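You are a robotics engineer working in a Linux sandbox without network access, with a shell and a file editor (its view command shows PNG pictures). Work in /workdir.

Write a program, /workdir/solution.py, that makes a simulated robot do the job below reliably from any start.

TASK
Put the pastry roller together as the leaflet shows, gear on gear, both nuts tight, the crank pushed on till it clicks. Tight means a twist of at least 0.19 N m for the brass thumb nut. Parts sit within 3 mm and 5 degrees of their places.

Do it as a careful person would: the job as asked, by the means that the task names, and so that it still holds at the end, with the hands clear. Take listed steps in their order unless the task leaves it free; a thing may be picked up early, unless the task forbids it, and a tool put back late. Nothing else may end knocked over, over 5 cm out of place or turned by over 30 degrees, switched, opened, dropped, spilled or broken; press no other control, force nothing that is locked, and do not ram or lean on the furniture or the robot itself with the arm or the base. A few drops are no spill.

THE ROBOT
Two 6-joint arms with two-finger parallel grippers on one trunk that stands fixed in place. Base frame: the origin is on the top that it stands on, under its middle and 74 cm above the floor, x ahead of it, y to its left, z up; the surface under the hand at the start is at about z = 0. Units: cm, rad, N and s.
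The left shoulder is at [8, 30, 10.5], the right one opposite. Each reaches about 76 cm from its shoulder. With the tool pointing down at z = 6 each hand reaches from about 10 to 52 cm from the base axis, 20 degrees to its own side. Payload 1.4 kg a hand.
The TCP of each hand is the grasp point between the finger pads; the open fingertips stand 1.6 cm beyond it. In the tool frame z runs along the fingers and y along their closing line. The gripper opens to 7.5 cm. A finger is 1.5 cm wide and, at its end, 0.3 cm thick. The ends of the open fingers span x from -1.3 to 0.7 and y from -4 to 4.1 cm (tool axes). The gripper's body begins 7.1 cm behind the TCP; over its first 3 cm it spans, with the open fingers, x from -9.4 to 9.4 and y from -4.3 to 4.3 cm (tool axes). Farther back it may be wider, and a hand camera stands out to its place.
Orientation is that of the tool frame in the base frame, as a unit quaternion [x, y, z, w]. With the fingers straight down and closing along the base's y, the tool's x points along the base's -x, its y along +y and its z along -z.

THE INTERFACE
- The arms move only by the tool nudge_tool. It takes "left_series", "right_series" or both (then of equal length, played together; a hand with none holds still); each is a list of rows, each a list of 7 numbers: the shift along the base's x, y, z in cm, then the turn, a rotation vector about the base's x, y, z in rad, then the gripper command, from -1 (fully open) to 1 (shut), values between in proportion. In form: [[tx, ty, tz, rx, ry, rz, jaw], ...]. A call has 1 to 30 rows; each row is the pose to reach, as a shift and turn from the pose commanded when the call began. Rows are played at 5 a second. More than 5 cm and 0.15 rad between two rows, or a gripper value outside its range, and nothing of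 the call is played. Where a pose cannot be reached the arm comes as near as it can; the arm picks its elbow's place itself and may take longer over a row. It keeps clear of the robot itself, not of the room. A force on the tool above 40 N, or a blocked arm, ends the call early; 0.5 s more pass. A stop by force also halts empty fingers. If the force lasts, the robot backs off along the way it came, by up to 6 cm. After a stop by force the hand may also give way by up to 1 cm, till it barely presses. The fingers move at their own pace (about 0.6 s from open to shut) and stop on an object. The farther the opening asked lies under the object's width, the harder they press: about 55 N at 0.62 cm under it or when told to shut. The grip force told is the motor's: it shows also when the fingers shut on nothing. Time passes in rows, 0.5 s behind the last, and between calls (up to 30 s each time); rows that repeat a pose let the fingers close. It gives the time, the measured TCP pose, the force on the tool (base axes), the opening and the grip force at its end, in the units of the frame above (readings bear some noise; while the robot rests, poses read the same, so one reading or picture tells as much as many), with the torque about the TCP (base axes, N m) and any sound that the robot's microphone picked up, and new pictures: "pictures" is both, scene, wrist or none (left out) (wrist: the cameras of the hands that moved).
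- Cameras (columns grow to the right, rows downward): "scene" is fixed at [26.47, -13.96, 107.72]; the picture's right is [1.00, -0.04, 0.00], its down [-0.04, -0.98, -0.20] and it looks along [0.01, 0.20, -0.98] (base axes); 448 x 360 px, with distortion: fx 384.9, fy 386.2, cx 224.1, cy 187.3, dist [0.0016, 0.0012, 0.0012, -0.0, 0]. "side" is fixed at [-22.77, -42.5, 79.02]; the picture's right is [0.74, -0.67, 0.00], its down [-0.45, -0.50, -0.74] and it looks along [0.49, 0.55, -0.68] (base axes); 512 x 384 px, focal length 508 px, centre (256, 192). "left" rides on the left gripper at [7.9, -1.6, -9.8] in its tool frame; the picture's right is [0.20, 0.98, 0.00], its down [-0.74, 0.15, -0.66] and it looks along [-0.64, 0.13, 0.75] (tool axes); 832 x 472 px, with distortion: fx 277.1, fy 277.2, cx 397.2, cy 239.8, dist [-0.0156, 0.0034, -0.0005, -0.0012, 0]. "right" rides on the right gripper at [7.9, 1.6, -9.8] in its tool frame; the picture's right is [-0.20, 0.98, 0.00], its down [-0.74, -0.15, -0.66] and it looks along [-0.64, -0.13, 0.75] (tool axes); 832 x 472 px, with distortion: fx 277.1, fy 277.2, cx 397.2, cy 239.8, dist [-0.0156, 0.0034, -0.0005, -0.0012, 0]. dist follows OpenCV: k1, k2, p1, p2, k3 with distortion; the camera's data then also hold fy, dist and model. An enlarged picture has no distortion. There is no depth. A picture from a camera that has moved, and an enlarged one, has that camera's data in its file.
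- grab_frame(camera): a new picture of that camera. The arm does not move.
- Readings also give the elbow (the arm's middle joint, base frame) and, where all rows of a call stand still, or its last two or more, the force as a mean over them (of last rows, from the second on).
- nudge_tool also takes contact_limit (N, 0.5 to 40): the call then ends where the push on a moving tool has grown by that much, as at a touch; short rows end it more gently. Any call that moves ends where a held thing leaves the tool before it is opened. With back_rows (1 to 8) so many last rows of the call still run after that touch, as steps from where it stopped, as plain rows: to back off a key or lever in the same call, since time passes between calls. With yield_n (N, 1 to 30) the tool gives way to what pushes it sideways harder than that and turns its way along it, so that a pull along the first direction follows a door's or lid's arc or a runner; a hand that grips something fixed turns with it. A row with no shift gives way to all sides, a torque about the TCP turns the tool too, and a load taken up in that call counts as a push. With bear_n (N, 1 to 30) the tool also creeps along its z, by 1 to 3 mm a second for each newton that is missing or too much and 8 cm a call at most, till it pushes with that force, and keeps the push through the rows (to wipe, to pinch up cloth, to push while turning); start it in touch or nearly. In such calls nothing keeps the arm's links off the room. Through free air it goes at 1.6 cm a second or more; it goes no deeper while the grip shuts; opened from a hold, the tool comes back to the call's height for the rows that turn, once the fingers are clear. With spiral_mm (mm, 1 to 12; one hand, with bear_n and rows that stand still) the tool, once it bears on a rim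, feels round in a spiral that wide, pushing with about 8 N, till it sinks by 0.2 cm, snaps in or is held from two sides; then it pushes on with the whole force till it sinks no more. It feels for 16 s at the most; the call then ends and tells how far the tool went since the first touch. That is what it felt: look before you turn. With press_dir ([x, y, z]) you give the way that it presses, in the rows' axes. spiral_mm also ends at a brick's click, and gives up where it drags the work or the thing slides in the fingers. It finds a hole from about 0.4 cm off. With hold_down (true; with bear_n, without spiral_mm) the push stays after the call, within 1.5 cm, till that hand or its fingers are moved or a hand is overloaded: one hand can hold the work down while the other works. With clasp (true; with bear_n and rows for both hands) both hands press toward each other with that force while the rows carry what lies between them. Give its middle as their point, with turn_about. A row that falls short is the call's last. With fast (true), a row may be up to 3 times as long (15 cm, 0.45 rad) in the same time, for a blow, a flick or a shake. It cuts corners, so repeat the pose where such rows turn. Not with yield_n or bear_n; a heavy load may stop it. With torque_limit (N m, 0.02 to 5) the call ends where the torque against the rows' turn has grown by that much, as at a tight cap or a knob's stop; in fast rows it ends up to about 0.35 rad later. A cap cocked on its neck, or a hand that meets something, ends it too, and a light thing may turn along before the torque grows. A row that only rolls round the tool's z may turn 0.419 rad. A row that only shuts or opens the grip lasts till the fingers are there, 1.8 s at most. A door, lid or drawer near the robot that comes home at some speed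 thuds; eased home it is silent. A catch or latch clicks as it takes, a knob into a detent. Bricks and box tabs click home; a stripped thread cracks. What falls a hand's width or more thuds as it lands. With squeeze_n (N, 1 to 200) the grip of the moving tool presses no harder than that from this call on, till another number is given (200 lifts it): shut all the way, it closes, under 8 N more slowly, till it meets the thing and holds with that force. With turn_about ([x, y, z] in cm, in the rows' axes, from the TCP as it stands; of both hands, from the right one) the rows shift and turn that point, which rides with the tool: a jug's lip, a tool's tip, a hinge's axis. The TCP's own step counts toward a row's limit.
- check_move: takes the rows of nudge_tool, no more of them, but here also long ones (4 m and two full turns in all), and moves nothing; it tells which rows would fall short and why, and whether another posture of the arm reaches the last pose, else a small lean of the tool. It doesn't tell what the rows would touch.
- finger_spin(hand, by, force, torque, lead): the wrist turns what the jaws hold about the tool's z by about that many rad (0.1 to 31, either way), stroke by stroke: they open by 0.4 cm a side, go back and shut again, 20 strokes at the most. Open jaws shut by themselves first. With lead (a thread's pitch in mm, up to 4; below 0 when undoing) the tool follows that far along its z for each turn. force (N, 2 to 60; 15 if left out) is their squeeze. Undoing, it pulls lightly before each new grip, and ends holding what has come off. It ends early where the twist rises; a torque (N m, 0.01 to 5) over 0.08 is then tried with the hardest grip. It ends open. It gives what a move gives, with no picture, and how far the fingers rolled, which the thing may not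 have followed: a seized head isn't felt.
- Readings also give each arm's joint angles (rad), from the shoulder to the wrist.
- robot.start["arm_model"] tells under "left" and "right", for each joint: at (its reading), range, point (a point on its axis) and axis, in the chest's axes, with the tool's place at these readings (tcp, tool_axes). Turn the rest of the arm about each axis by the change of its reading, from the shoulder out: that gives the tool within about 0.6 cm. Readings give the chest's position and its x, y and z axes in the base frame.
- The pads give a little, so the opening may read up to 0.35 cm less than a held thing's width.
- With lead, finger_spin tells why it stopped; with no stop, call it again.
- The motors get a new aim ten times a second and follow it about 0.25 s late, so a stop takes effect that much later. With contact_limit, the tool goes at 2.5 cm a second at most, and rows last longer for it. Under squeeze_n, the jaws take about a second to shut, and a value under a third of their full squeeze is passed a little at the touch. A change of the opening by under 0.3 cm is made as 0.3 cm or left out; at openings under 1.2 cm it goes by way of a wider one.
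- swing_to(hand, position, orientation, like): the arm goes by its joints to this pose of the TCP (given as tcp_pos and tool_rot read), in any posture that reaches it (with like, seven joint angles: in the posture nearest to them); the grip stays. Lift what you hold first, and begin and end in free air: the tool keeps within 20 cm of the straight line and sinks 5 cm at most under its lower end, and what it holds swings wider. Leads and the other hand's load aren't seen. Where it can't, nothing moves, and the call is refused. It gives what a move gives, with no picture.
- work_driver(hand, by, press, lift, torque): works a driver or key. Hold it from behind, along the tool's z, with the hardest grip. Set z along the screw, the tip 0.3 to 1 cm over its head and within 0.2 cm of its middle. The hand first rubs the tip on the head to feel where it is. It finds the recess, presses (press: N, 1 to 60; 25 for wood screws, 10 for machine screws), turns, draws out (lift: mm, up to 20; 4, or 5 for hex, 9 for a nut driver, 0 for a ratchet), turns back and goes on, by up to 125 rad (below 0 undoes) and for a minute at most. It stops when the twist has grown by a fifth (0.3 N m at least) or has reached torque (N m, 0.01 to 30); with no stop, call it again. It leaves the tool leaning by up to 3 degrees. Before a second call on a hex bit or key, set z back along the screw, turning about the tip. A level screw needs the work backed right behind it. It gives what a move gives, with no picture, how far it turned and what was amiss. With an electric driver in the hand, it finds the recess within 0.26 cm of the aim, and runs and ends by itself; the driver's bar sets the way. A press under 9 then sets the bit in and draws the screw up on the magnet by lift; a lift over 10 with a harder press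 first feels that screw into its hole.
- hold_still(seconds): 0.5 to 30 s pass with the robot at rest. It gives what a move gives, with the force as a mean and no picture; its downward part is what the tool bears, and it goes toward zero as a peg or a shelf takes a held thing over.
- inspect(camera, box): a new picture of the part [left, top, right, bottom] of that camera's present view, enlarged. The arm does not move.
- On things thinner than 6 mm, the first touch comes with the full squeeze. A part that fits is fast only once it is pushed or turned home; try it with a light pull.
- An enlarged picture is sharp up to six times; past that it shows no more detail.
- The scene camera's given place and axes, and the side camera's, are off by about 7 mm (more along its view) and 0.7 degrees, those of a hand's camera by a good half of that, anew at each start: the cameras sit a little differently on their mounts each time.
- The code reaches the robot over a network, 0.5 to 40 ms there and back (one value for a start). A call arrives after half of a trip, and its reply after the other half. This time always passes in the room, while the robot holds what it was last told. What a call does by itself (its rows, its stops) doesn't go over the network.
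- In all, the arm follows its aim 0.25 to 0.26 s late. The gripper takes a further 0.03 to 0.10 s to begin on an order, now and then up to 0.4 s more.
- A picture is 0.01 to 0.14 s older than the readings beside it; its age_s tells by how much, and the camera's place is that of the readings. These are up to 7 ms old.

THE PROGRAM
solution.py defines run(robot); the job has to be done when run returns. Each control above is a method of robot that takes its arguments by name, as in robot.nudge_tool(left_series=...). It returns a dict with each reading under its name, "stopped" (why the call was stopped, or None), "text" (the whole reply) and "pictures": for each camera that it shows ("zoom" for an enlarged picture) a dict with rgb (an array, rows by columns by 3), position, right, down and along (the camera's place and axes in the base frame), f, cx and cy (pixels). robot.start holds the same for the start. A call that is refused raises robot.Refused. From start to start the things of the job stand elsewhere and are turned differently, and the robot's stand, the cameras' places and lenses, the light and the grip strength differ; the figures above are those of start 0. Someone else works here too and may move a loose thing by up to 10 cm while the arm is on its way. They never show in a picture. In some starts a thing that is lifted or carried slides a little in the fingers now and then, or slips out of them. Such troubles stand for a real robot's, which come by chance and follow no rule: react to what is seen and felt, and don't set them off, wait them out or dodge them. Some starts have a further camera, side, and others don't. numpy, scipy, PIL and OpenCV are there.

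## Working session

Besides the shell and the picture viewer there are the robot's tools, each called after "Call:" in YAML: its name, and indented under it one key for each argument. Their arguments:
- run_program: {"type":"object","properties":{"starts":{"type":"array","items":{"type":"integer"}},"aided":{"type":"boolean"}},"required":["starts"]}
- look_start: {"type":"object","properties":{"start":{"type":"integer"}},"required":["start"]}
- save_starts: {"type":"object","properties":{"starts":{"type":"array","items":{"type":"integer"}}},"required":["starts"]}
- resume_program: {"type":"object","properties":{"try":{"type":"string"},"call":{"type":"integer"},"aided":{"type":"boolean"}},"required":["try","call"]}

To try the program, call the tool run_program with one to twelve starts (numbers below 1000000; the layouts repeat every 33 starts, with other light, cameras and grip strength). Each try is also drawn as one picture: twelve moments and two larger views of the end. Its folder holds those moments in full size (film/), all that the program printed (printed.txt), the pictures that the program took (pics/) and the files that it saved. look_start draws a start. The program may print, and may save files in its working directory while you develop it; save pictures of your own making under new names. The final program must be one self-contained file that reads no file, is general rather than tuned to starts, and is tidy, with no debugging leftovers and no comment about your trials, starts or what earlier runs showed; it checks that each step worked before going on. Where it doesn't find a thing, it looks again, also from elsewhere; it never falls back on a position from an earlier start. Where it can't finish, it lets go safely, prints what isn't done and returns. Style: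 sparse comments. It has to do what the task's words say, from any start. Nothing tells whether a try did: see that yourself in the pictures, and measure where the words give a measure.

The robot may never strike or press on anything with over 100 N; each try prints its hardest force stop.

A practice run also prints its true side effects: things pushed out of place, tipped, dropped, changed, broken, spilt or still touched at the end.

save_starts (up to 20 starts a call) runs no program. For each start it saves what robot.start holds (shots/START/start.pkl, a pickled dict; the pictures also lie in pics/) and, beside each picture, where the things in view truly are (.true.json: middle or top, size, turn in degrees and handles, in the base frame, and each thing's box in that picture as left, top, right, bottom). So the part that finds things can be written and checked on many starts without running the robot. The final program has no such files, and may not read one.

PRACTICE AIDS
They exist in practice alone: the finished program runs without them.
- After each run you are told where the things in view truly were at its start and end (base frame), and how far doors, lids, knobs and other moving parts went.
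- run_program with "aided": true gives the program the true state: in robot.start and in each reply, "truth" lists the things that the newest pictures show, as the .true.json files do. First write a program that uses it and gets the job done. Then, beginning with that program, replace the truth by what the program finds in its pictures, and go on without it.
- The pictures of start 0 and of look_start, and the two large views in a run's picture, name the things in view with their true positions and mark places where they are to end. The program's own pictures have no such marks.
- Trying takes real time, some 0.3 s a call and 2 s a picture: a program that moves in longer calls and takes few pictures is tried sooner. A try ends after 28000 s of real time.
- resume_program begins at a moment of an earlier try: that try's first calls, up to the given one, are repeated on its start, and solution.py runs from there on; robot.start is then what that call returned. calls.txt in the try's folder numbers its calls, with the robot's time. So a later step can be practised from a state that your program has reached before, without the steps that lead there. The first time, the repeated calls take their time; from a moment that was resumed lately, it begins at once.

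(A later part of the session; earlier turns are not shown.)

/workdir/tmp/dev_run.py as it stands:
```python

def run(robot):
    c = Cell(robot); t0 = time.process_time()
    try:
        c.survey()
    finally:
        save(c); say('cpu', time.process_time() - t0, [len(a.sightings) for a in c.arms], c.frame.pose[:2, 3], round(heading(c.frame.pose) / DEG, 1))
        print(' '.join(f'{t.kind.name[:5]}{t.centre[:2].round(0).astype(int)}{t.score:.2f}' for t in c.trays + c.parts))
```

```bash
cd /workdir && ls && cat build.sh && wc -l src/*.py tmp/dev_*.py && cat src/1_geometry.py src/2_model.py
```

```text
__pycache__
build.sh
ex.py
kin.py
m_cal.py
m_cal2.py
m_frame.py
m_frame2.py
m_kp.py
m_parts.py
m_step.py
mont.py
pics
runs
shots
solution.py
src
start0
tmp
vis0.py
#!/bin/sh
cd /workdir
if [ "$1" = final ]; then cat src/*.py > solution.py; else cat src/*.py tmp/dev_base.py ${1:-tmp/dev_run.py} > solution.py; fi
python -m py_compile solution.py
  147 src/1_geometry.py
  135 src/2_model.py
  139 src/3_shapes.py
  273 src/4_vision.py
  226 src/5_arm.py
  167 src/6_cell.py
   40 tmp/dev_base.py
    8 tmp/dev_run.py
   51 tmp/dev_survey.py
 1186 total
"""Assembles the pastry roller. Units: cm, rad, N. Poses are 4x4 matrices."""
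import functools
import itertools

import cv2
import numpy as np
from scipy.optimize import least_squares
from scipy.spatial import ConvexHull
from scipy.spatial.transform import Rotation

X, Y, Z = AXES = np.eye(3)
DEG = np.pi / 180


class Failed(Exception):
    """A step did not work."""


# ---------------------------------------------------------------- geometry

def rot(vector):
    return Rotation.from_rotvec(np.array(vector, float)).as_matrix()


def rotvec(R):
    return Rotation.from_matrix(R).as_rotvec()


def pose(R=AXES, p=(0, 0, 0)):
    R, p = np.asarray(R), np.asarray(p)
    T = np.zeros(np.broadcast_shapes(R.shape[:-2], p.shape[:-1]) + (4, 4))
    T[..., :3, :3], T[..., :3, 3], T[..., 3, 3] = R, p, 1
    return T


def shift(*p):
    return pose(AXES, p[0] if len(p) == 1 else p)


def turn(axis, angle):
    return pose(rot(np.multiply.outer(angle, axis)))


def flat(x, y, yaw, z=0.0):
    return pose(rot(np.multiply.outer(yaw, Z)), np.stack(np.broadcast_arrays(x, y, z), -1))


def inv(T):
    return np.linalg.inv(T)


def apply(T, points):
    return points @ np.swapaxes(T[..., :3, :3], -1, -2) + T[..., None, :3, 3]


def twist(T):
    return np.concatenate([T[..., :3, 3], rotvec(T[..., :3, :3])], -1)


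def untwist(d):
    return pose(rot(d[..., 3:]), d[..., :3])


def heading(T):
    return np.arctan2(T[..., 1, 0], T[..., 0, 0])


def wrap(angle):
    return (angle + np.pi) % (2 * np.pi) - np.pi


def norm(v):
    return np.linalg.norm(v, axis=-1)


def unit(v):
    return v / (norm(v)[..., None] + 1e-12)


def between(A, B, share):
    """Poses on the straight way from A to B."""
    share = np.asarray(share, float)[..., None]
    R = rot(share * rotvec(B[:3, :3] @ A[:3, :3].T)) @ A[:3, :3]
    return pose(R, A[:3, 3] + share * (B[:3, 3] - A[:3, 3]))


# -------------------------------------------------------------- kinematics

JOINT_AXES = np.array([Z, Y, Y, Y, Z, X])
LINKS = np.array([[0, 0, 0], [2, 0, 10.5], [0, 0, 26.4], [24.5, 0, 6], [7.4, 0, 0], [0, 0, 0]])
FLANGE = pose(np.array([-Z, Y, X]).T, (16.63, 0, -4.4))
LOW = np.array([-2.5, -1.536, -1.536, -1.536, -1.536, -2.059])
HIGH = np.array([2.5, 2.059, 1.483, 1.536, 1.536, 2.059])
STIFFNESS = np.array([8000, 8000, 8000, 1000, 1000, 1000.0])
FRICTION_LAG = np.array([4, 7, 9, 7, 7.5, 8]) * 1e-3
FLEX = np.array([0, 0.8, 1, 5, 14, 7]) * 1e-5
ERROR_SIZES = np.r_[[0.05] * 6, 0.15, 0.15, 0.3, 0.015, 0.015, 0.001, [0.4] * 3, [0.008] * 3]


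def chain(stand, q):
    """The poses of the six joints and of the tool."""
    T, poses = stand, []
    for i in range(6):
        T = T @ pose(rot(q[..., i, None] * JOINT_AXES[i]), LINKS[i])
        poses.append(T)
    return np.stack(poses + [T @ FLANGE], -3)


def forward(stand, q):
    return chain(stand, q)[..., 6, :, :]


def inverse(stand, T):
    """Joint angles for a tool pose; out of reach gives angles beyond the limits."""
    F = inv(stand) @ T @ inv(FLANGE)
    w = F[..., :3, 3]
    yaw = np.arctan2(w[..., 1], w[..., 0])
    M = rot(-yaw[..., None] * Z) @ F[..., :3, :3]
    pitch = np.arctan2(-M[..., 2, 0], M[..., 0, 0])
    pitch = wrap(pitch - 1) + 1
    r = norm(w[..., :2]) - LINKS[1, 0] - LINKS[4, 0] * np.cos(pitch)
    z = w[..., 2] - LINKS[1, 2] + LINKS[4, 0] * np.sin(pitch)
    upper, fore = norm(LINKS[2]), norm(LINKS[3])
    bend = np.arccos(np.clip((r * r + z * z - upper ** 2 - fore ** 2) / (2 * upper * fore), -1, 1))
    shoulder = np.arctan2(r, z) - np.arctan2(fore * np.sin(bend), upper + fore * np.cos(bend))
    elbow = np.where(bend > 0, bend - np.arctan2(LINKS[3, 0], LINKS[3, 2]), -3)
    return np.stack([yaw, shoulder, elbow, pitch - shoulder - elbow, np.arcsin(np.clip(M[..., 1, 0], -1, 1)),
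                     np.arctan2(-M[..., 1, 2], M[..., 1, 1])], -1)


def jacobian(links, point):
    axes = np.einsum('...jab,jb->...ja', links[..., :6, :3, :3], JOINT_AXES)
    arms = point[..., None, :] - links[..., :6, :3, 3]
    return np.swapaxes(np.concatenate([np.cross(axes, arms), axes], -1), -1, -2)


def gravity_torque(links):
    torque = 0
    for link, point, weight in ((1, LINKS[2], 12), (2, LINKS[3], 10), (6, (-3.5, 0, -11), 10)):
        centre = apply(links[..., link, :, :], np.array([point]))[..., 0, :]
        torque = torque - weight * jacobian(links, centre)[..., 2, :] * (np.arange(6) <= link)
    return torque


def leeway(q):
    """How far the joints are from their nearest limit."""
    return np.minimum(q - LOW, HIGH - q).min(-1)


# ------------------------------------------------------------------ shapes

class Model:
    """A union of convex solids with sampled edges and surface, for seeing and for keeping clear."""

    def __init__(self, spacing, colour=None, halo=0.05, contour=False):
        self.spacing, self.colour, self.halo, self.contour = spacing, colour, halo, contour
        self.solids, self.corners, self.edges, self.skin, self.colours = [], [], [], [], []

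    def _line(self, a, b, n1, n2, radius=0.0):
        n = int(norm(b - a) / self.spacing + 1.37)
        points = a + (np.arange(n)[:, None] + 0.5) / n * (b - a)
        self.edges.append(np.hstack([points, np.tile(np.r_[unit(b - a), n1, n2, radius], (n, 1))]))

    def _solid(self, corners, colour):
        hull = ConvexHull(corners)
        planes = hull.equations[np.unique(hull.equations.round(4) + 0.0, axis=0, return_index=True)[1]]
        self.solids.append(planes)
        self.corners.append(corners)
        triangles = corners[hull.simplices]
        area = norm(np.cross(triangles[:, 1] - triangles[:, 0], triangles[:, 2] - triangles[:, 0])) / 2
        random = np.random.default_rng(len(self.solids))
        picks = random.choice(len(area), int(area.sum() / (2.5 * self.spacing) ** 2) + 4, p=area / area.sum())
        points = np.einsum('nk,nkd->nd', random.dirichlet(np.ones(3), len(picks)), triangles[picks])
        self.skin.append(np.hstack([points, hull.equations[picks, :3]]))
        self.colours += [colour or self.colour or ''] * len(picks)
        return planes

    def convex(self, corners, colour=None):
        corners = np.array(corners, float)
        planes = self._solid(corners, colour)
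        on = np.abs(corners @ planes[:, :3].T + planes[:, 3]) < 1e-5
        for i, j in itertools.combinations(range(len(planes)), 2):
            ends = corners[on[:, i] & on[:, j]]
            if len(ends) > 1 and planes[i, :3] @ planes[j, :3] < 0.97:
                self._line(ends[0], ends[-1], planes[i, :3], planes[j, :3])
        return self

    def box(self, xs, ys, zs, colour=None):
        return self.convex(list(itertools.product(xs, ys, zs)), colour)

    def ring(self, centre, normal, radius, hole=True):
        n = int(2 * np.pi * radius / self.spacing + 10.37)
        out = spokes(normal, n)
        normal = np.tile(normal, (n, 1))
        self.edges.append(np.c_[centre + radius * out, np.cross(normal, out), normal,
                                normal if hole else out, np.zeros(n)])
        return self

    def rod(self, a, b, radius, colour=None):
        a, b = np.array(a, float), np.array(b, float)
        axis = unit(b - a)
        self._solid(np.vstack([end + radius * spokes(axis, 16) for end in (a, b)]), colour)
        for end, side in ((a, -1), (b, 1)):
            self.ring(end, side * axis, radius, hole=False)
            self._line(a, b, 0 * axis, 0 * axis, side * radius)
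        return self

    def done(self, bevel=0.0):
        self.planes, self.bevel = np.vstack(self.solids), bevel
        self.firsts = np.cumsum([0] + [len(s) for s in self.solids[:-1]])
        edges, skin = np.vstack(self.edges), np.vstack(self.skin)
        point, n1, n2 = edges[:, :3], edges[:, 6:9], edges[:, 9:12]
        keep = np.ones(len(edges), bool)
        for a, b in ((n1, n2), (n2, n1)):
            beyond = unit(b - a * np.sum(a * b, 1, keepdims=True))
            keep &= self.distance(point + 0.03 * beyond - 0.002 * a) > 0
            keep &= self.distance(point + 0.03 * a) > 0
        sharp = np.sum(n1 * n2, 1) < 0.999
        edges[sharp, :3] -= bevel * (n1 + n2)[sharp]
        self.edges = edges[keep | ~sharp | (edges[:, 12] != 0)]
        outside = self.distance(skin[:, :3] + 0.02 * skin[:, 3:]) > 0
        self.skin, self.colours = skin[outside], np.array(self.colours)[outside]
        points = np.vstack([self.edges[self.edges[:, 12] == 0, :3], self.skin[:, :3]])
        self.low, self.high = points.min(0), points.max(0)
        self.centre, self.radius = (self.low + self.high) / 2, norm(self.high - self.low) / 2
        self.points = points[np.unique(np.round(points / max(0.5, self.spacing)), axis=0, return_index=True)[1]]
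        return self

    def distance(self, points):
        heights = points @ self.planes[:, :3].T + self.planes[:, 3]
        return np.maximum.reduceat(heights, self.firsts, -1).min(-1)

    def hides(self, eye, points, grow):
        """Whether the line of sight to each point passes through the model."""
        start = self.planes[:, :3] @ eye + self.planes[:, 3] - grow
        rate = (points - eye) @ self.planes[:, :3].T + 1e-9
        crossing = -start / rate
        enter = np.maximum.reduceat(np.where(rate < 0, crossing, 0), self.firsts, -1)
        leave = np.minimum.reduceat(np.where(rate > 0, crossing, 1), self.firsts, -1)
        return (np.maximum(enter, 0) < np.minimum(leave, 1)).any(-1)


def spokes(axis, n):
    first = unit(np.cross(axis, AXES[np.argmin(np.abs(axis))]))
    return rot(np.outer(np.arange(n) * 2 * np.pi / n, axis)) @ first


def outline(edges, eyes, contour=False):
    """Edge points as seen from each eye, and whether they face it."""
    point, tangent, radius = edges[:, :3], edges[:, 3:6], edges[:, 12:]
    view = eyes[..., None, :] - point
    across = view - tangent * np.sum(view * tangent, -1, keepdims=True)
    away = norm(across)[..., None] + 1e-6
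    lean = np.clip(radius / away, -1, 1)
    point = point + radius / away * (lean * across + np.sqrt(1 - lean ** 2) * np.cross(tangent, across))
    one, other = np.sum(view * edges[:, 6:9], -1) > 0, np.sum(view * edges[:, 9:12], -1) > 0
    return point, (one ^ other if contour else one | other) | (radius[:, 0] != 0)


def depth_into(model, points, most):
    """For each set of points, the least distance to a model, up to most."""
    near = np.all((points > model.low - most) & (points < model.high + most), -1)
    distances = np.full(near.shape, float(most))
    if near.any():
        distances[near] = np.minimum(model.distance(points[near]), most)
    return distances.min(-1)


def clearance(movers, obstacles, most=2.0, floor=True):
    """For each pose of the movers (model, poses), the gap to the obstacles (model, pose) and the table."""
    gaps = np.full(len(movers[0][1]), float(most))
    for model, poses in movers:
        centres = apply(poses, model.centre[None])[:, 0]
        if floor:
            gaps = np.minimum(gaps, (model.points @ poses[:, 2, :3].T + poses[:, 2, 3]).min(0))
        for other, T in obstacles:
            near = (other.distance(apply(inv(T), centres)) < model.radius + most) & (gaps > -0.3)
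            if near.any():
                M = inv(T) @ poses[near]
                gaps[near] = np.minimum.reduce([gaps[near], depth_into(other, apply(M, model.points), most),
                                                depth_into(model, apply(inv(M), other.points), most)])
    return gaps
```

```bash
cd /workdir && cat src/3_shapes.py src/4_vision.py
```

```text
# The frame's own axes: x toward the crank, y away from the feed table.
CHEEK, SLOT, POST_TOP, STUD_TOP, STUD = 8.5, 2.0, 12.9, 15.6, 4.5
TRAY_FLOOR = 0.4


def frame_model():
    m = Model(0.3, 'green').box((-10.5, 10.5), (-7, 7), (0, 1.2))
    for side in (-1, 1):
        x = side * CHEEK
        m.box((x - 0.8, x + 0.8), (-1.4, 5.4), (1, 5.9))
        m.rod((x, -0.5, 12.5), (x, -0.5, 14.2), 0.29, 'steel').rod((x, STUD, 12.5), (x, STUD, 15.55), 0.27, 'steel')
        for k in (-1, 1):
            m.box((x - 0.8, x + 0.8), (SLOT + 1.3 * k, SLOT + 3.4 * k), (5.8, POST_TOP))
            m.box((5 * side + 0.26 * k, 5 * side + 0.63 * k), (-6.37, -1.63), (1, 2.23))
            m.box((5 * side - 0.63, 5 * side + 0.63), (2 * k - 4, 2.37 * k - 4), (1, 2.23))
    return m.done(0.04)


def block_model(colour, height, notch):
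    m = Model(0.12, colour)
    for xs, y in (((-1.35, -0.86), 1.7), ((-0.87, 0.87), 1.26), ((0.86, 1.35), 1.7)):
        m.box(xs, (-y, y), (0, height - notch))
        for k in (-1, 1) if notch else ():
            m.box(xs, (0.56 * k, y * k), (height - notch - 0.01, height))
    return m.done(0.02)


def roller_model(end):
    m = Model(0.25, 'steel').rod((-6.85, 0, 0), (6.85, 0, 0), 1.8).rod((-7.05, 0, 0), (7.05, 0, 0), 1.6)
    return m.rod((-11.02, 0, 0), (end, 0, 0), 0.49).rod((-11, 0, 0), (-10.2, 0, 0), 1.85, 'black').done()


def crank_model():
    m = Model(0.12, 'green').rod((0, 0, 0), (2.4, 0, 0), 1.1).box((1.7, 2.2), (0, 5), (-0.59, 0.59))
    m.rod((2.8, 4.4, 0), (6.6, 4.4, 0), 1.1, 'wood').rod((2.8, 4.4, 0), (7, 4.4, 0), 0.7, 'wood')
    return m.ring(0 * X, -X, 0.55).done()


def tray_model(length, width):
    m = Model(0.8, 'steel').box((-length, length), (-width, width), (0, TRAY_FLOOR))
    for k in (-1, 1):
        m.box((k * length, k * (length - 0.6)), (-width, width), (0.1, 1.2))
        m.box((-length, length), (k * width, k * (width - 0.6)), (0.1, 1.2))
    return m.done()


@functools.cache
def fingers_model(opening):
    """Both fingers in the tool's frame."""
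    m = Model(0.3, 'black', halo=0.12, contour=True)
    cuts = ((1.6, (-0.73, 0.5), (0, 0.27)), (-1.09, (-3.05, 0.5), (0.065, 0.76)),
            (-4, (-4.9, 0.52), (0.135, 1.95)), (-7.1, (-9.4, 0.6), (0.2, 3.1)))
    for side in (-1, 1):
        faces = [[(x, side * (opening / 2 + y), z) for x in xs for y in ys] for z, xs, ys in cuts]
        for near, far in zip(faces, faces[1:]):
            m.convex(near + far)
    m.done()
    m.edges = m.edges[m.edges[:, 2] > -3.8]
    return m


def camera_model(mount):
    m = Model(0.8).rod((-3, 0, -12), mount[:3, 3] - 1.2 * mount[:3, 2], 0.6)
    return m.convex(apply(mount, np.array(list(itertools.product((-1.4, 1.4), (-1.4, 1.4), (-2.7, 0)))))).done()


PALM = Model(0.8, halo=0.4).box((-9.4, 1), (-4.3, 4.3), (-8.8, -7.1)).box((-9.2, -6), (-2, 2), (-11.2, -8))
PALM.rod((-4.4, 0, -8), (-4.4, 0, -20), 3.3).done()
FRAME = frame_model()
BEARING = block_model('brass', 1.8, 1.12)
SPACER = block_model('black', 3.8, 1.1)
PRESSURE = block_model('red', 1.44, 0)
CAP = Model(0.12, 'green').box((-0.9, 0.9), (-3.5, 3.5), (0, 1.1))
CAP.ring(2.5 * Y + 1.1 * Z, Z, 0.37).ring(-2.5 * Y + 1.1 * Z, Z, 0.37).done(0.01)
NUT = Model(0.1, 'brass').rod((0, 0, 0), (0, 0, 1.6), 1.28).ring(1.6 * Z, Z, 0.33).done()
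LONG_ROLLER, SHORT_ROLLER = roller_model(12.4), roller_model(10.0)
AXLE_END = Model(0.1).rod((10.4, 0, 0), (12.4, 0, 0), 0.49).done()
FEED_TABLE = Model(0.2).box((-6, 6), (-2.1, 2.1), (6.5, 7.5), 'steel')
FEED_TABLE.box((-5.2, -4.8), (-1.93, 1.93), (0, 6.6)).box((4.8, 5.2), (-1.93, 1.93), (0, 6.6)).done(0.01)
CRANK = crank_model()
ARM_LINKS = {0: Model(1.5).rod((0, 0, 0), (0, 0, 14), 5).done(),
             1: Model(1.5).rod((0, 0, 0), (0, 0, 29), 4.2).done(),
             2: Model(1.5).rod((1, 0, 6), (26.5, 0, 6), 3.8).rod((0, 0, -2), (3, 0, 8), 5).done(),
             3: Model(1.2).rod((7.4, 0, -3.4), (7.4, 0, 6.5), 3.3).rod((0, 0, 0), (7.4, 0, 3), 3.6).done()}
TRUNK = Model(1.5).rod((0.5, 0, 0), (0.5, 0, 6), 4.8).rod((0.5, 0, 6), (-20, 0, 60), 2.5)
TRUNK.box((2.3, 9.7), (20, 40), (0, 2)).box((2.3, 9.7), (-40, -20), (0, 2)).done()
FAR_SIDE = Model(3).convex([(x, y, z) for x, z in ((50, 0), (70, 0), (68, 28)) for y in (-70, 70)]).done()
UNSEEN = Model(3).box((17, 70), (-70, 70), (0, 16)).box((47, 70), (-70, 70), (0, 26)).done()


class Kind:
    """A sort of thing. anchor: a point of a telling colour; rests: how it can lie; period: of its turn about z."""

    def __init__(self, name, model, colour, anchor, step, period, rests, weight=0.3):
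        self.name, self.model, self.colour, self.anchor, self.step = name, model, colour, anchor, step
        self.period, self.rests, self.weight, self.least = period, rests, weight, 0.45

    def apart(self, A, B):
        """About how far the surface moves from one pose to the other, symmetry aside."""
        M = inv(A) @ B
        swing = abs((heading(M) + self.period / 2) % self.period - self.period / 2) if self.period else 0
        return norm(apply(M, self.model.centre[None])[0] - self.model.centre) + self.model.radius * (
            swing + norm(M[:3, 2] - Z))


class Thing:
    def __init__(self, kind, T, score=0.0):
        self.kind, self.model, self.pose, self.score = kind, kind.model, T, score

    @property
    def centre(self):
        return apply(self.pose, self.model.centre[None])[0]

    @property
    def points(self):
        return apply(self.pose, self.model.points)

    def covers(self, spots, margin=0.3):
        """Whether spots lie within its footprint."""
        sides = ConvexHull(self.points[:, :2]).equations
        return (spots[..., :2] @ sides[:, :2].T + sides[:, 2]).max(-1) < margin


UPRIGHT = [shift(0, 0, TRAY_FLOOR)]
KINDS = {kind.name: kind for kind in (
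    Kind('frame', FRAME, 'green', (0, 0, 1.2), 1.2, 2 * np.pi, [shift(0, 0, 0)]),
    Kind('narrow tray', tray_model(15, 11), 'steel', (0, 0, 0.4), 1.5, np.pi, [shift(0, 0, 0)]),
    Kind('wide tray', tray_model(15, 14), 'steel', (0, 0, 0.4), 1.5, np.pi, [shift(0, 0, 0)]),
    Kind('feed table', FEED_TABLE, 'steel', (0, 0, 7.5), 0.8, np.pi, UPRIGHT, 1),
    Kind('bearing', BEARING, 'brass', (0, 0.9, 1.8), 0.4, np.pi, UPRIGHT),
    Kind('long roller', LONG_ROLLER, 'black', (-10.6, 0, 0.8), 0.5, 2 * np.pi, [shift(0, 0, 2.25)], 3),
    Kind('spacer', SPACER, 'black', (0, 0, 2.9), 0.4, np.pi, UPRIGHT),
    Kind('short roller', SHORT_ROLLER, 'black', (-10.6, 0, 0.8), 0.5, 2 * np.pi, [shift(0, 0, 2.25)], 3),
    Kind('pressure block', PRESSURE, 'red', (0, 0, 1.4), 0.4, np.pi, UPRIGHT),
    Kind('cap', CAP, 'green', (0, 0, 1.1), 0.4, np.pi, UPRIGHT),
    Kind('nut', NUT, 'brass', (0.7, 0, 1.6), 0.3, 0, UPRIGHT),
    Kind('crank', CRANK, 'green', (1.2, 0, 0.5), 0.4, 2 * np.pi, [shift(0, 0, 1.5), shift(0, 0, 1.5) @ turn(X, np.pi)]))}


# ------------------------------------------------------------------ vision

COLOURS = {
    'green': lambda r, g, b: (g - r - 0.12) / 0.12,
    'red': lambda r, g, b: (r - g - 0.3) / 0.15,
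    'brass': lambda r, g, b: np.maximum((g - b - 0.26) / 0.15, np.minimum((g - 5.3) / 0.15, 0.7)),
    'wood': lambda r, g, b: (r - b - 0.22) / 0.12,
    'black': lambda r, g, b: (4.65 - np.maximum(r, g)) / 0.25,
    'steel': lambda r, g, b: np.minimum((0.24 - np.abs(r - b)) / 0.1, (0.22 - np.abs(r - g)) / 0.1),
}


class Picture:
    """An undistorted picture with its camera. hand and blockers: (model, pose) pairs that hide things."""

    def __init__(self, data, camera=None, hand=(), white=(1, 1, 1)):
        self.rgb = (data['rgb'] * (np.mean(white) / np.array(white))).astype(np.float32)
        self.f = np.array([data['f'], data.get('fy', data['f'])])
        self.c = np.array([data['cx'], data['cy']])
        if data.get('dist') is not None:
            K = np.array([[self.f[0], 0, self.c[0] - 0.5], [0, self.f[1], self.c[1] - 0.5], Z])
            maps = cv2.initUndistortRectifyMap(K, np.array(data['dist'], float), None, K,
                                               self.rgb.shape[1::-1], cv2.CV_32FC1)
            self.rgb = cv2.remap(self.rgb, *maps, cv2.INTER_CUBIC, borderMode=cv2.BORDER_REPLICATE).clip(0)
        if camera is None:
            u, _, v = np.linalg.svd(np.array([data['right'], data['down'], data['along']]).T)
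            camera = pose(u @ v, data['position'])
        self.camera, self.hand, self.blockers = camera, list(hand), []
        self.size = np.array(self.rgb.shape[1::-1])
        self.cache = {}

    def project(self, points):
        """Pixels of points given in the camera's frame."""
        return self.f * points[..., :2] / np.maximum(points[..., 2:], 1) + self.c

    def inside(self, pixels, border=3):
        return np.all((pixels > border) & (pixels < self.size - border), -1)

    def scale(self, point):
        """Pixels per cm at a point."""
        return self.f[0] / max(4, apply(inv(self.camera), point[None])[0, 2])

    def layer(self, kind, level):
        """A map of the picture, shrunk by 2 ** level."""
        if (kind, level) not in self.cache:
            if kind == 'rgb':
                size = np.round(self.size / 2 ** level).astype(int)
                image = cv2.GaussianBlur(cv2.resize(self.rgb, size, interpolation=cv2.INTER_AREA), (0, 0), 0.7)
            elif kind == 'edges':
                image = np.log(self.layer('rgb', level) + 25)
                slope = cv2.Sobel(image, -1, 1, 0) / 4 + 1j * cv2.Sobel(image, -1, 0, 1) / 4
                doubled = np.sum(slope ** 2, -1)
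                doubled /= np.abs(doubled) + 0.08 ** 2
                image = cv2.GaussianBlur(np.dstack([doubled.real, doubled.imag]).astype(np.float32), (0, 0), 0.9)
            elif kind == 'open':
                image = np.ones(self.layer('rgb', level).shape[:2], np.float32)
                for model, T in self.hand:
                    for corners in model.corners[:6 if model.contour else 1]:
                        pixels = self.project(apply(inv(self.camera) @ T, corners)) / 2 ** level
                        cv2.fillConvexPoly(image, cv2.convexHull(pixels.astype(np.int32)), 0)
                image = cv2.erode(image, np.ones((3, 3)))
            else:
                image = COLOURS[kind](*np.moveaxis(np.log(self.layer('rgb', level) + 10), -1, 0)).clip(0, 1)
            self.cache[kind, level] = image
        return self.cache[kind, level]

    def sample(self, kind, level, pixels):
        image = self.layer(kind, level)
        at = (pixels * (np.array(image.shape[1::-1]) / self.size) - 0.5).astype(np.float32)
        values = cv2.remap(image, at.reshape(len(at), -1, 2), None, cv2.INTER_LINEAR,
                           borderMode=cv2.BORDER_REPLICATE)
        return values.reshape(pixels.shape[:-1] + image.shape[2:])

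    def hidden(self, points):
        """Whether a blocker stands before points of the base frame."""
        hidden, eye = np.zeros(len(points), bool), self.camera[:3, 3]
        for model, T in self.hand + self.blockers:
            own = apply(inv(T), np.vstack([eye, points]))
            rays = own[1:] - own[0]
            along = np.clip(rays @ (model.centre - own[0]) / np.sum(rays ** 2, 1), 0, 1)
            near = ~hidden & (norm(own[0] + along[:, None] * rays - model.centre) < model.radius + 0.2)
            if near.any():
                hidden[near] = model.hides(own[0], own[1:][near], model.halo)
        return hidden

    def visible(self, model, T):
        """The edge points of a model that can be seen, with their tangents, in its own frame."""
        eye = (inv(T) @ self.camera)[:3, 3]
        points, seen = outline(model.edges, eye, model.contour)
        local = apply(inv(self.camera) @ T, points)
        seen &= self.inside(self.project(local)) & (local[:, 2] > 2)
        seen[seen] = ~model.hides(eye, points[seen], -0.02 - model.bevel)
        seen[seen] = ~self.hidden(apply(T, points[seen]))
        return points[seen], model.edges[seen, 3:6]

    def normals(self, M, points, tangents):
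        """Pixels and picture normals of edge points; M takes them to the camera's frame."""
        pixels = self.project(apply(M, points))
        along = unit(self.project(apply(M, points + 0.01 * tangents)) - pixels)
        return pixels, np.stack([-along[..., 1], along[..., 0]], -1)

    def nearest_edges(self, pixels, normals, reach):
        """How far along each normal the likeliest edge lies, in pixels, and how clear it is."""
        level = int(np.clip(np.log2(reach / 3.5), 0, 4))
        step = 2.0 ** level
        offsets = np.arange(-np.ceil(reach / step) - 2, np.ceil(reach / step) + 2.1, 0.5) * step
        sideways = np.array([-1.5, 0, 1.5])[:, None] * step * (normals[:, None, ::-1] * [1, -1])
        profile = self.sample('rgb', level, (pixels[:, None] + offsets[:, None] * normals[:, None])[:, :, None]
                              + sideways[:, None]).mean(2)
        slope = norm(profile[:, 4:] - profile[:, :-4])
        contrast = (slope / (profile[:, 2:-2].mean(-1) + 25))[:, 1:-1]
        before, here, after, offsets = slope[:, :-2], slope[:, 1:-1], slope[:, 2:], offsets[3:-3]
        merit = ((here >= before) & (here > after)) * np.sqrt(contrast.clip(0, 0.5)) * np.exp(-(offsets / reach) ** 2)
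        best = np.arange(len(pixels)), merit.argmax(1)
        fine = (before - after)[best] / np.minimum((before - 2 * here + after)[best], -1e-6)
        clear = np.clip((contrast[best] - 0.04) / 0.15, 0, 1) * (merit[best] > 0)
        return offsets[best[1]] + 0.25 * step * fine, clear


def edge_equations(picture, model, T, reach):
    """Linear equations for a step of the pose that brings its edges onto the picture's."""
    points, tangents = picture.visible(model, T)
    if len(points) < 8:
        return None
    M = inv(picture.camera) @ T
    pixels, normals = picture.normals(M, points, tangents)
    local = apply(M, points)
    scale = picture.f[0] / np.median(local[:, 2])
    reach = max(2.0, reach * scale)
    misses, clear = picture.nearest_edges(pixels, normals, reach)
    pull = np.c_[normals, -np.sum(normals * local[:, :2], 1) / local[:, 2]] * picture.f[0] / local[:, 2:] @ M[:3, :3]
    noise = np.hypot(max(0.35, reach / 8), 0.008 * scale)
    return np.c_[pull, np.cross(points, pull)] / noise, misses / noise, clear * min(1, 40 / len(points))


def fit(pictures, model, T, spread, reach, prior=None):
    """Pulls a model onto the edges of pictures. spread is the covariance about the prior pose.

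    Returns the pose, what the pictures told of it (an information matrix) and the share of edges found."""
    prior, belief = T if prior is None else prior, np.linalg.inv(spread)
    finest = 2 / max(p.scale(apply(T, model.centre[None])[0]) for p in pictures)
    told, found = np.zeros((6, 6)), 0.0
    for reach in np.geomspace(max(reach, finest), finest, 3 + int(2.2 * np.log2(max(1, reach / finest)))):
        rows = [e for e in (edge_equations(p, model, T, reach) for p in pictures) if e]
        if not rows:
            return T, told * 0, 0.0
        J, misses, clear = map(np.concatenate, zip(*rows))
        off, step = twist(inv(prior) @ T), np.zeros(6)
        for width in (6, 4, 3, 2, 2, 2):
            weights = clear / (1 + ((misses - J @ step) / width) ** 2) ** 2
            told = J.T * weights @ J
            step = np.linalg.solve(told + belief, J.T * weights @ misses - belief @ off)
        T = T @ untwist(step)
        found = weights.sum() / sum(min(40, len(r[1])) for r in rows)
    return T, told, found


def spread_of(shifts, turns, centre=(0, 0, 0), axes=AXES):
    """Covariance of a pose from standard deviations along and about given axes through a centre."""
    A = np.kron(np.eye(2), axes)
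    A[:3, 3:] = np.cross(centre, axes.T).T
    return A @ np.diag(np.r_[np.ones(3) * shifts, np.ones(3) * turns] ** 2) @ A.T


def weight_of(told, shifts, turns):
    """Scales a pose's error to units of its noise: that of the fit, and some more."""
    return np.linalg.cholesky(inv(inv(told + 0.1 * np.eye(6)) + spread_of(shifts, turns))).T


def thinned(array, most):
    return array[np.linspace(0, len(array) - 1, min(most, len(array))).astype(int)]


def evidence(picture, model, poses, blur, samples=160):
    """For each pose: how well edges and colours agree, and the share of the model that is in view."""
    edges, skin, colours = (thinned(a, n) for a, n in ((model.edges, samples), (model.skin, samples // 2),
                                                       (model.colours, samples // 2)))
    seen = inv(picture.camera) @ poses
    centres = apply(seen, model.centre[None])[:, 0]
    near = picture.inside(picture.project(centres), -model.radius * picture.f[0] / norm(centres)[:, None])
    near, results = np.flatnonzero(near & (centres[:, 2] > 3)), np.zeros((3, len(poses)))
    if not len(near):
        return results
    level = int(np.clip(np.log2(blur * picture.f[0] / np.median(centres[near, 2])), 0, 4))
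    for picks in np.array_split(near, len(near) // 2000 + 1):
        M = seen[picks]
        eyes = inv(M)[:, :3, 3]
        points, facing = outline(edges, eyes, model.contour)
        pixels, n = picture.normals(M, points, edges[:, 3:6])
        weights = facing * picture.inside(pixels) * picture.sample('open', 1, pixels)
        field = picture.sample('edges', level, pixels)
        agree = field[..., 0] * (n[..., 0] ** 2 - n[..., 1] ** 2) + field[..., 1] * 2 * n[..., 0] * n[..., 1]
        edge = np.sum(agree * weights, 1) / np.maximum(weights.sum(1), 0.6 * facing.sum(1) + 1)
        in_view = weights.sum(1) / (facing.sum(1) + 1e-6)
        pixels = picture.project(apply(M, skin[:, :3]))
        facing = (np.sum((eyes[:, None] - skin[:, :3]) * skin[:, 3:], -1) > 0) & (colours != '')
        weights, shade = facing * picture.inside(pixels) * picture.sample('open', 1, pixels), 0
        for colour in set(colours) - {''}:
            shade = shade + np.sum((picture.sample(colour, level, pixels) * weights)[:, colours == colour], 1)
        results[:, picks] = edge, shade / np.maximum(weights.sum(1), 0.6 * facing.sum(1) + 1), in_view
    return results


def merit(pictures, model, poses, blur, samples=160):
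    edge, shade, in_view = np.moveaxis([evidence(p, model, poses, blur, samples) for p in pictures], 1, 0)
    sharpness = np.array([1 / norm(poses[:, :3, 3] - p.camera[:3, 3]) for p in pictures])
    return np.average(edge + 0.4 * shade, 0, (in_view * sharpness) ** 2 + 1e-12)


def capture(pictures, model, T, spread, blur, tries=600):
    """Random search about a pose, narrowing on what looks best."""
    random, mean, belief = np.random.default_rng(0), np.zeros(6), np.linalg.inv(spread)
    for share in (1, 0.8, 0.6, 0.45, 0.35):
        steps = mean + random.normal(size=(tries, 6)) @ np.linalg.cholesky(spread).T
        steps[0] = mean
        merits = merit(pictures, model, T @ untwist(steps), blur * share)
        best = steps[np.argsort(0.002 * np.sum(steps @ belief * steps, 1) - merits)[:tries // 25]]
        mean, spread = best[0], np.cov(best.T) * 0.7 + spread * 0.08
    return T @ untwist(mean)


def grid(xs, ys, step):
    return np.array(list(itertools.product(np.arange(*xs, step), np.arange(*ys, step))))


def search(pictures, kind, region, most, taken=(), rests=None):
    """The likeliest distinct poses of a kind of thing lying in a region, beside the things taken; best first."""
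    spots, poses = grid(*region, kind.step), []
    for thing in taken:
        spots = spots[~thing.covers(spots)]
    for rest in rests or kind.rests:
        anchor = apply(rest, np.array([kind.anchor]))[0]
        points = np.c_[spots, np.full(len(spots), anchor[2])]
        shade, seen = 0, 0.2
        for picture in pictures:
            local = apply(inv(picture.camera), points)
            pixels = picture.project(local)[:, None]
            weight = (picture.inside(pixels) * picture.sample('open', 1, pixels))[:, 0] * (local[:, 2] > 3)
            shade, seen = shade + weight * picture.sample(kind.colour, 0, pixels)[:, 0], seen + weight
        picks = [i for i in np.argsort(-shade / seen)[:2000] if shade[i] > 0.15 * seen[i]]
        yaws = np.linspace(0, kind.period, int(kind.period * kind.model.radius / kind.step / 1.3) + 1, endpoint=False)
        poses += [flat(*spots[picks].T, np.full(len(picks), yaw)) @ shift(-anchor[0], -anchor[1], 0) @ rest
                  for yaw in yaws if picks]
    if not poses:
        return []
    poses, best = np.vstack(poses), []
    for samples, blur, keep in ((40, 0.9, 1500), (160, 0.6, 300)):
        poses = poses[np.argsort(-merit(pictures, kind.model, poses, blur * kind.step, samples))[:keep]]
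    for T in poses:
        if len(best) < most and all(kind.apart(T, other) > 2.5 * kind.step for other in best):
            best.append(T)
    return best


def lying(T, shifts, yaw, height=0.25, tilt=0.7 * DEG):
    """The covariance of a thing that lies on a level top."""
    return spread_of((shifts, shifts, height), (tilt, tilt, yaw), axes=T[:3, :3].T)


def locate(pictures, kind, region, most, taken=(), rests=None, blur=0.3):
    """Things of a kind in a region, each with a score, best first."""
    found = []
    for T in search(pictures, kind, region, most, taken, rests):
        spread = lying(T, kind.step, 1.5 * kind.step / kind.model.radius, 0.15, 0.3 * DEG)
        T = fit(pictures, kind.model, capture(pictures, kind.model, T, spread, 2 * blur, 200), spread, blur)[0]
        found.append(Thing(kind, T, merit(pictures, kind.model, T[None], blur, 300)[0]))
    return sorted(found, key=lambda thing: -thing.score)


def around(points, margin):
    return np.c_[points.min(0) - margin, points.max(0) + margin][:2]
```

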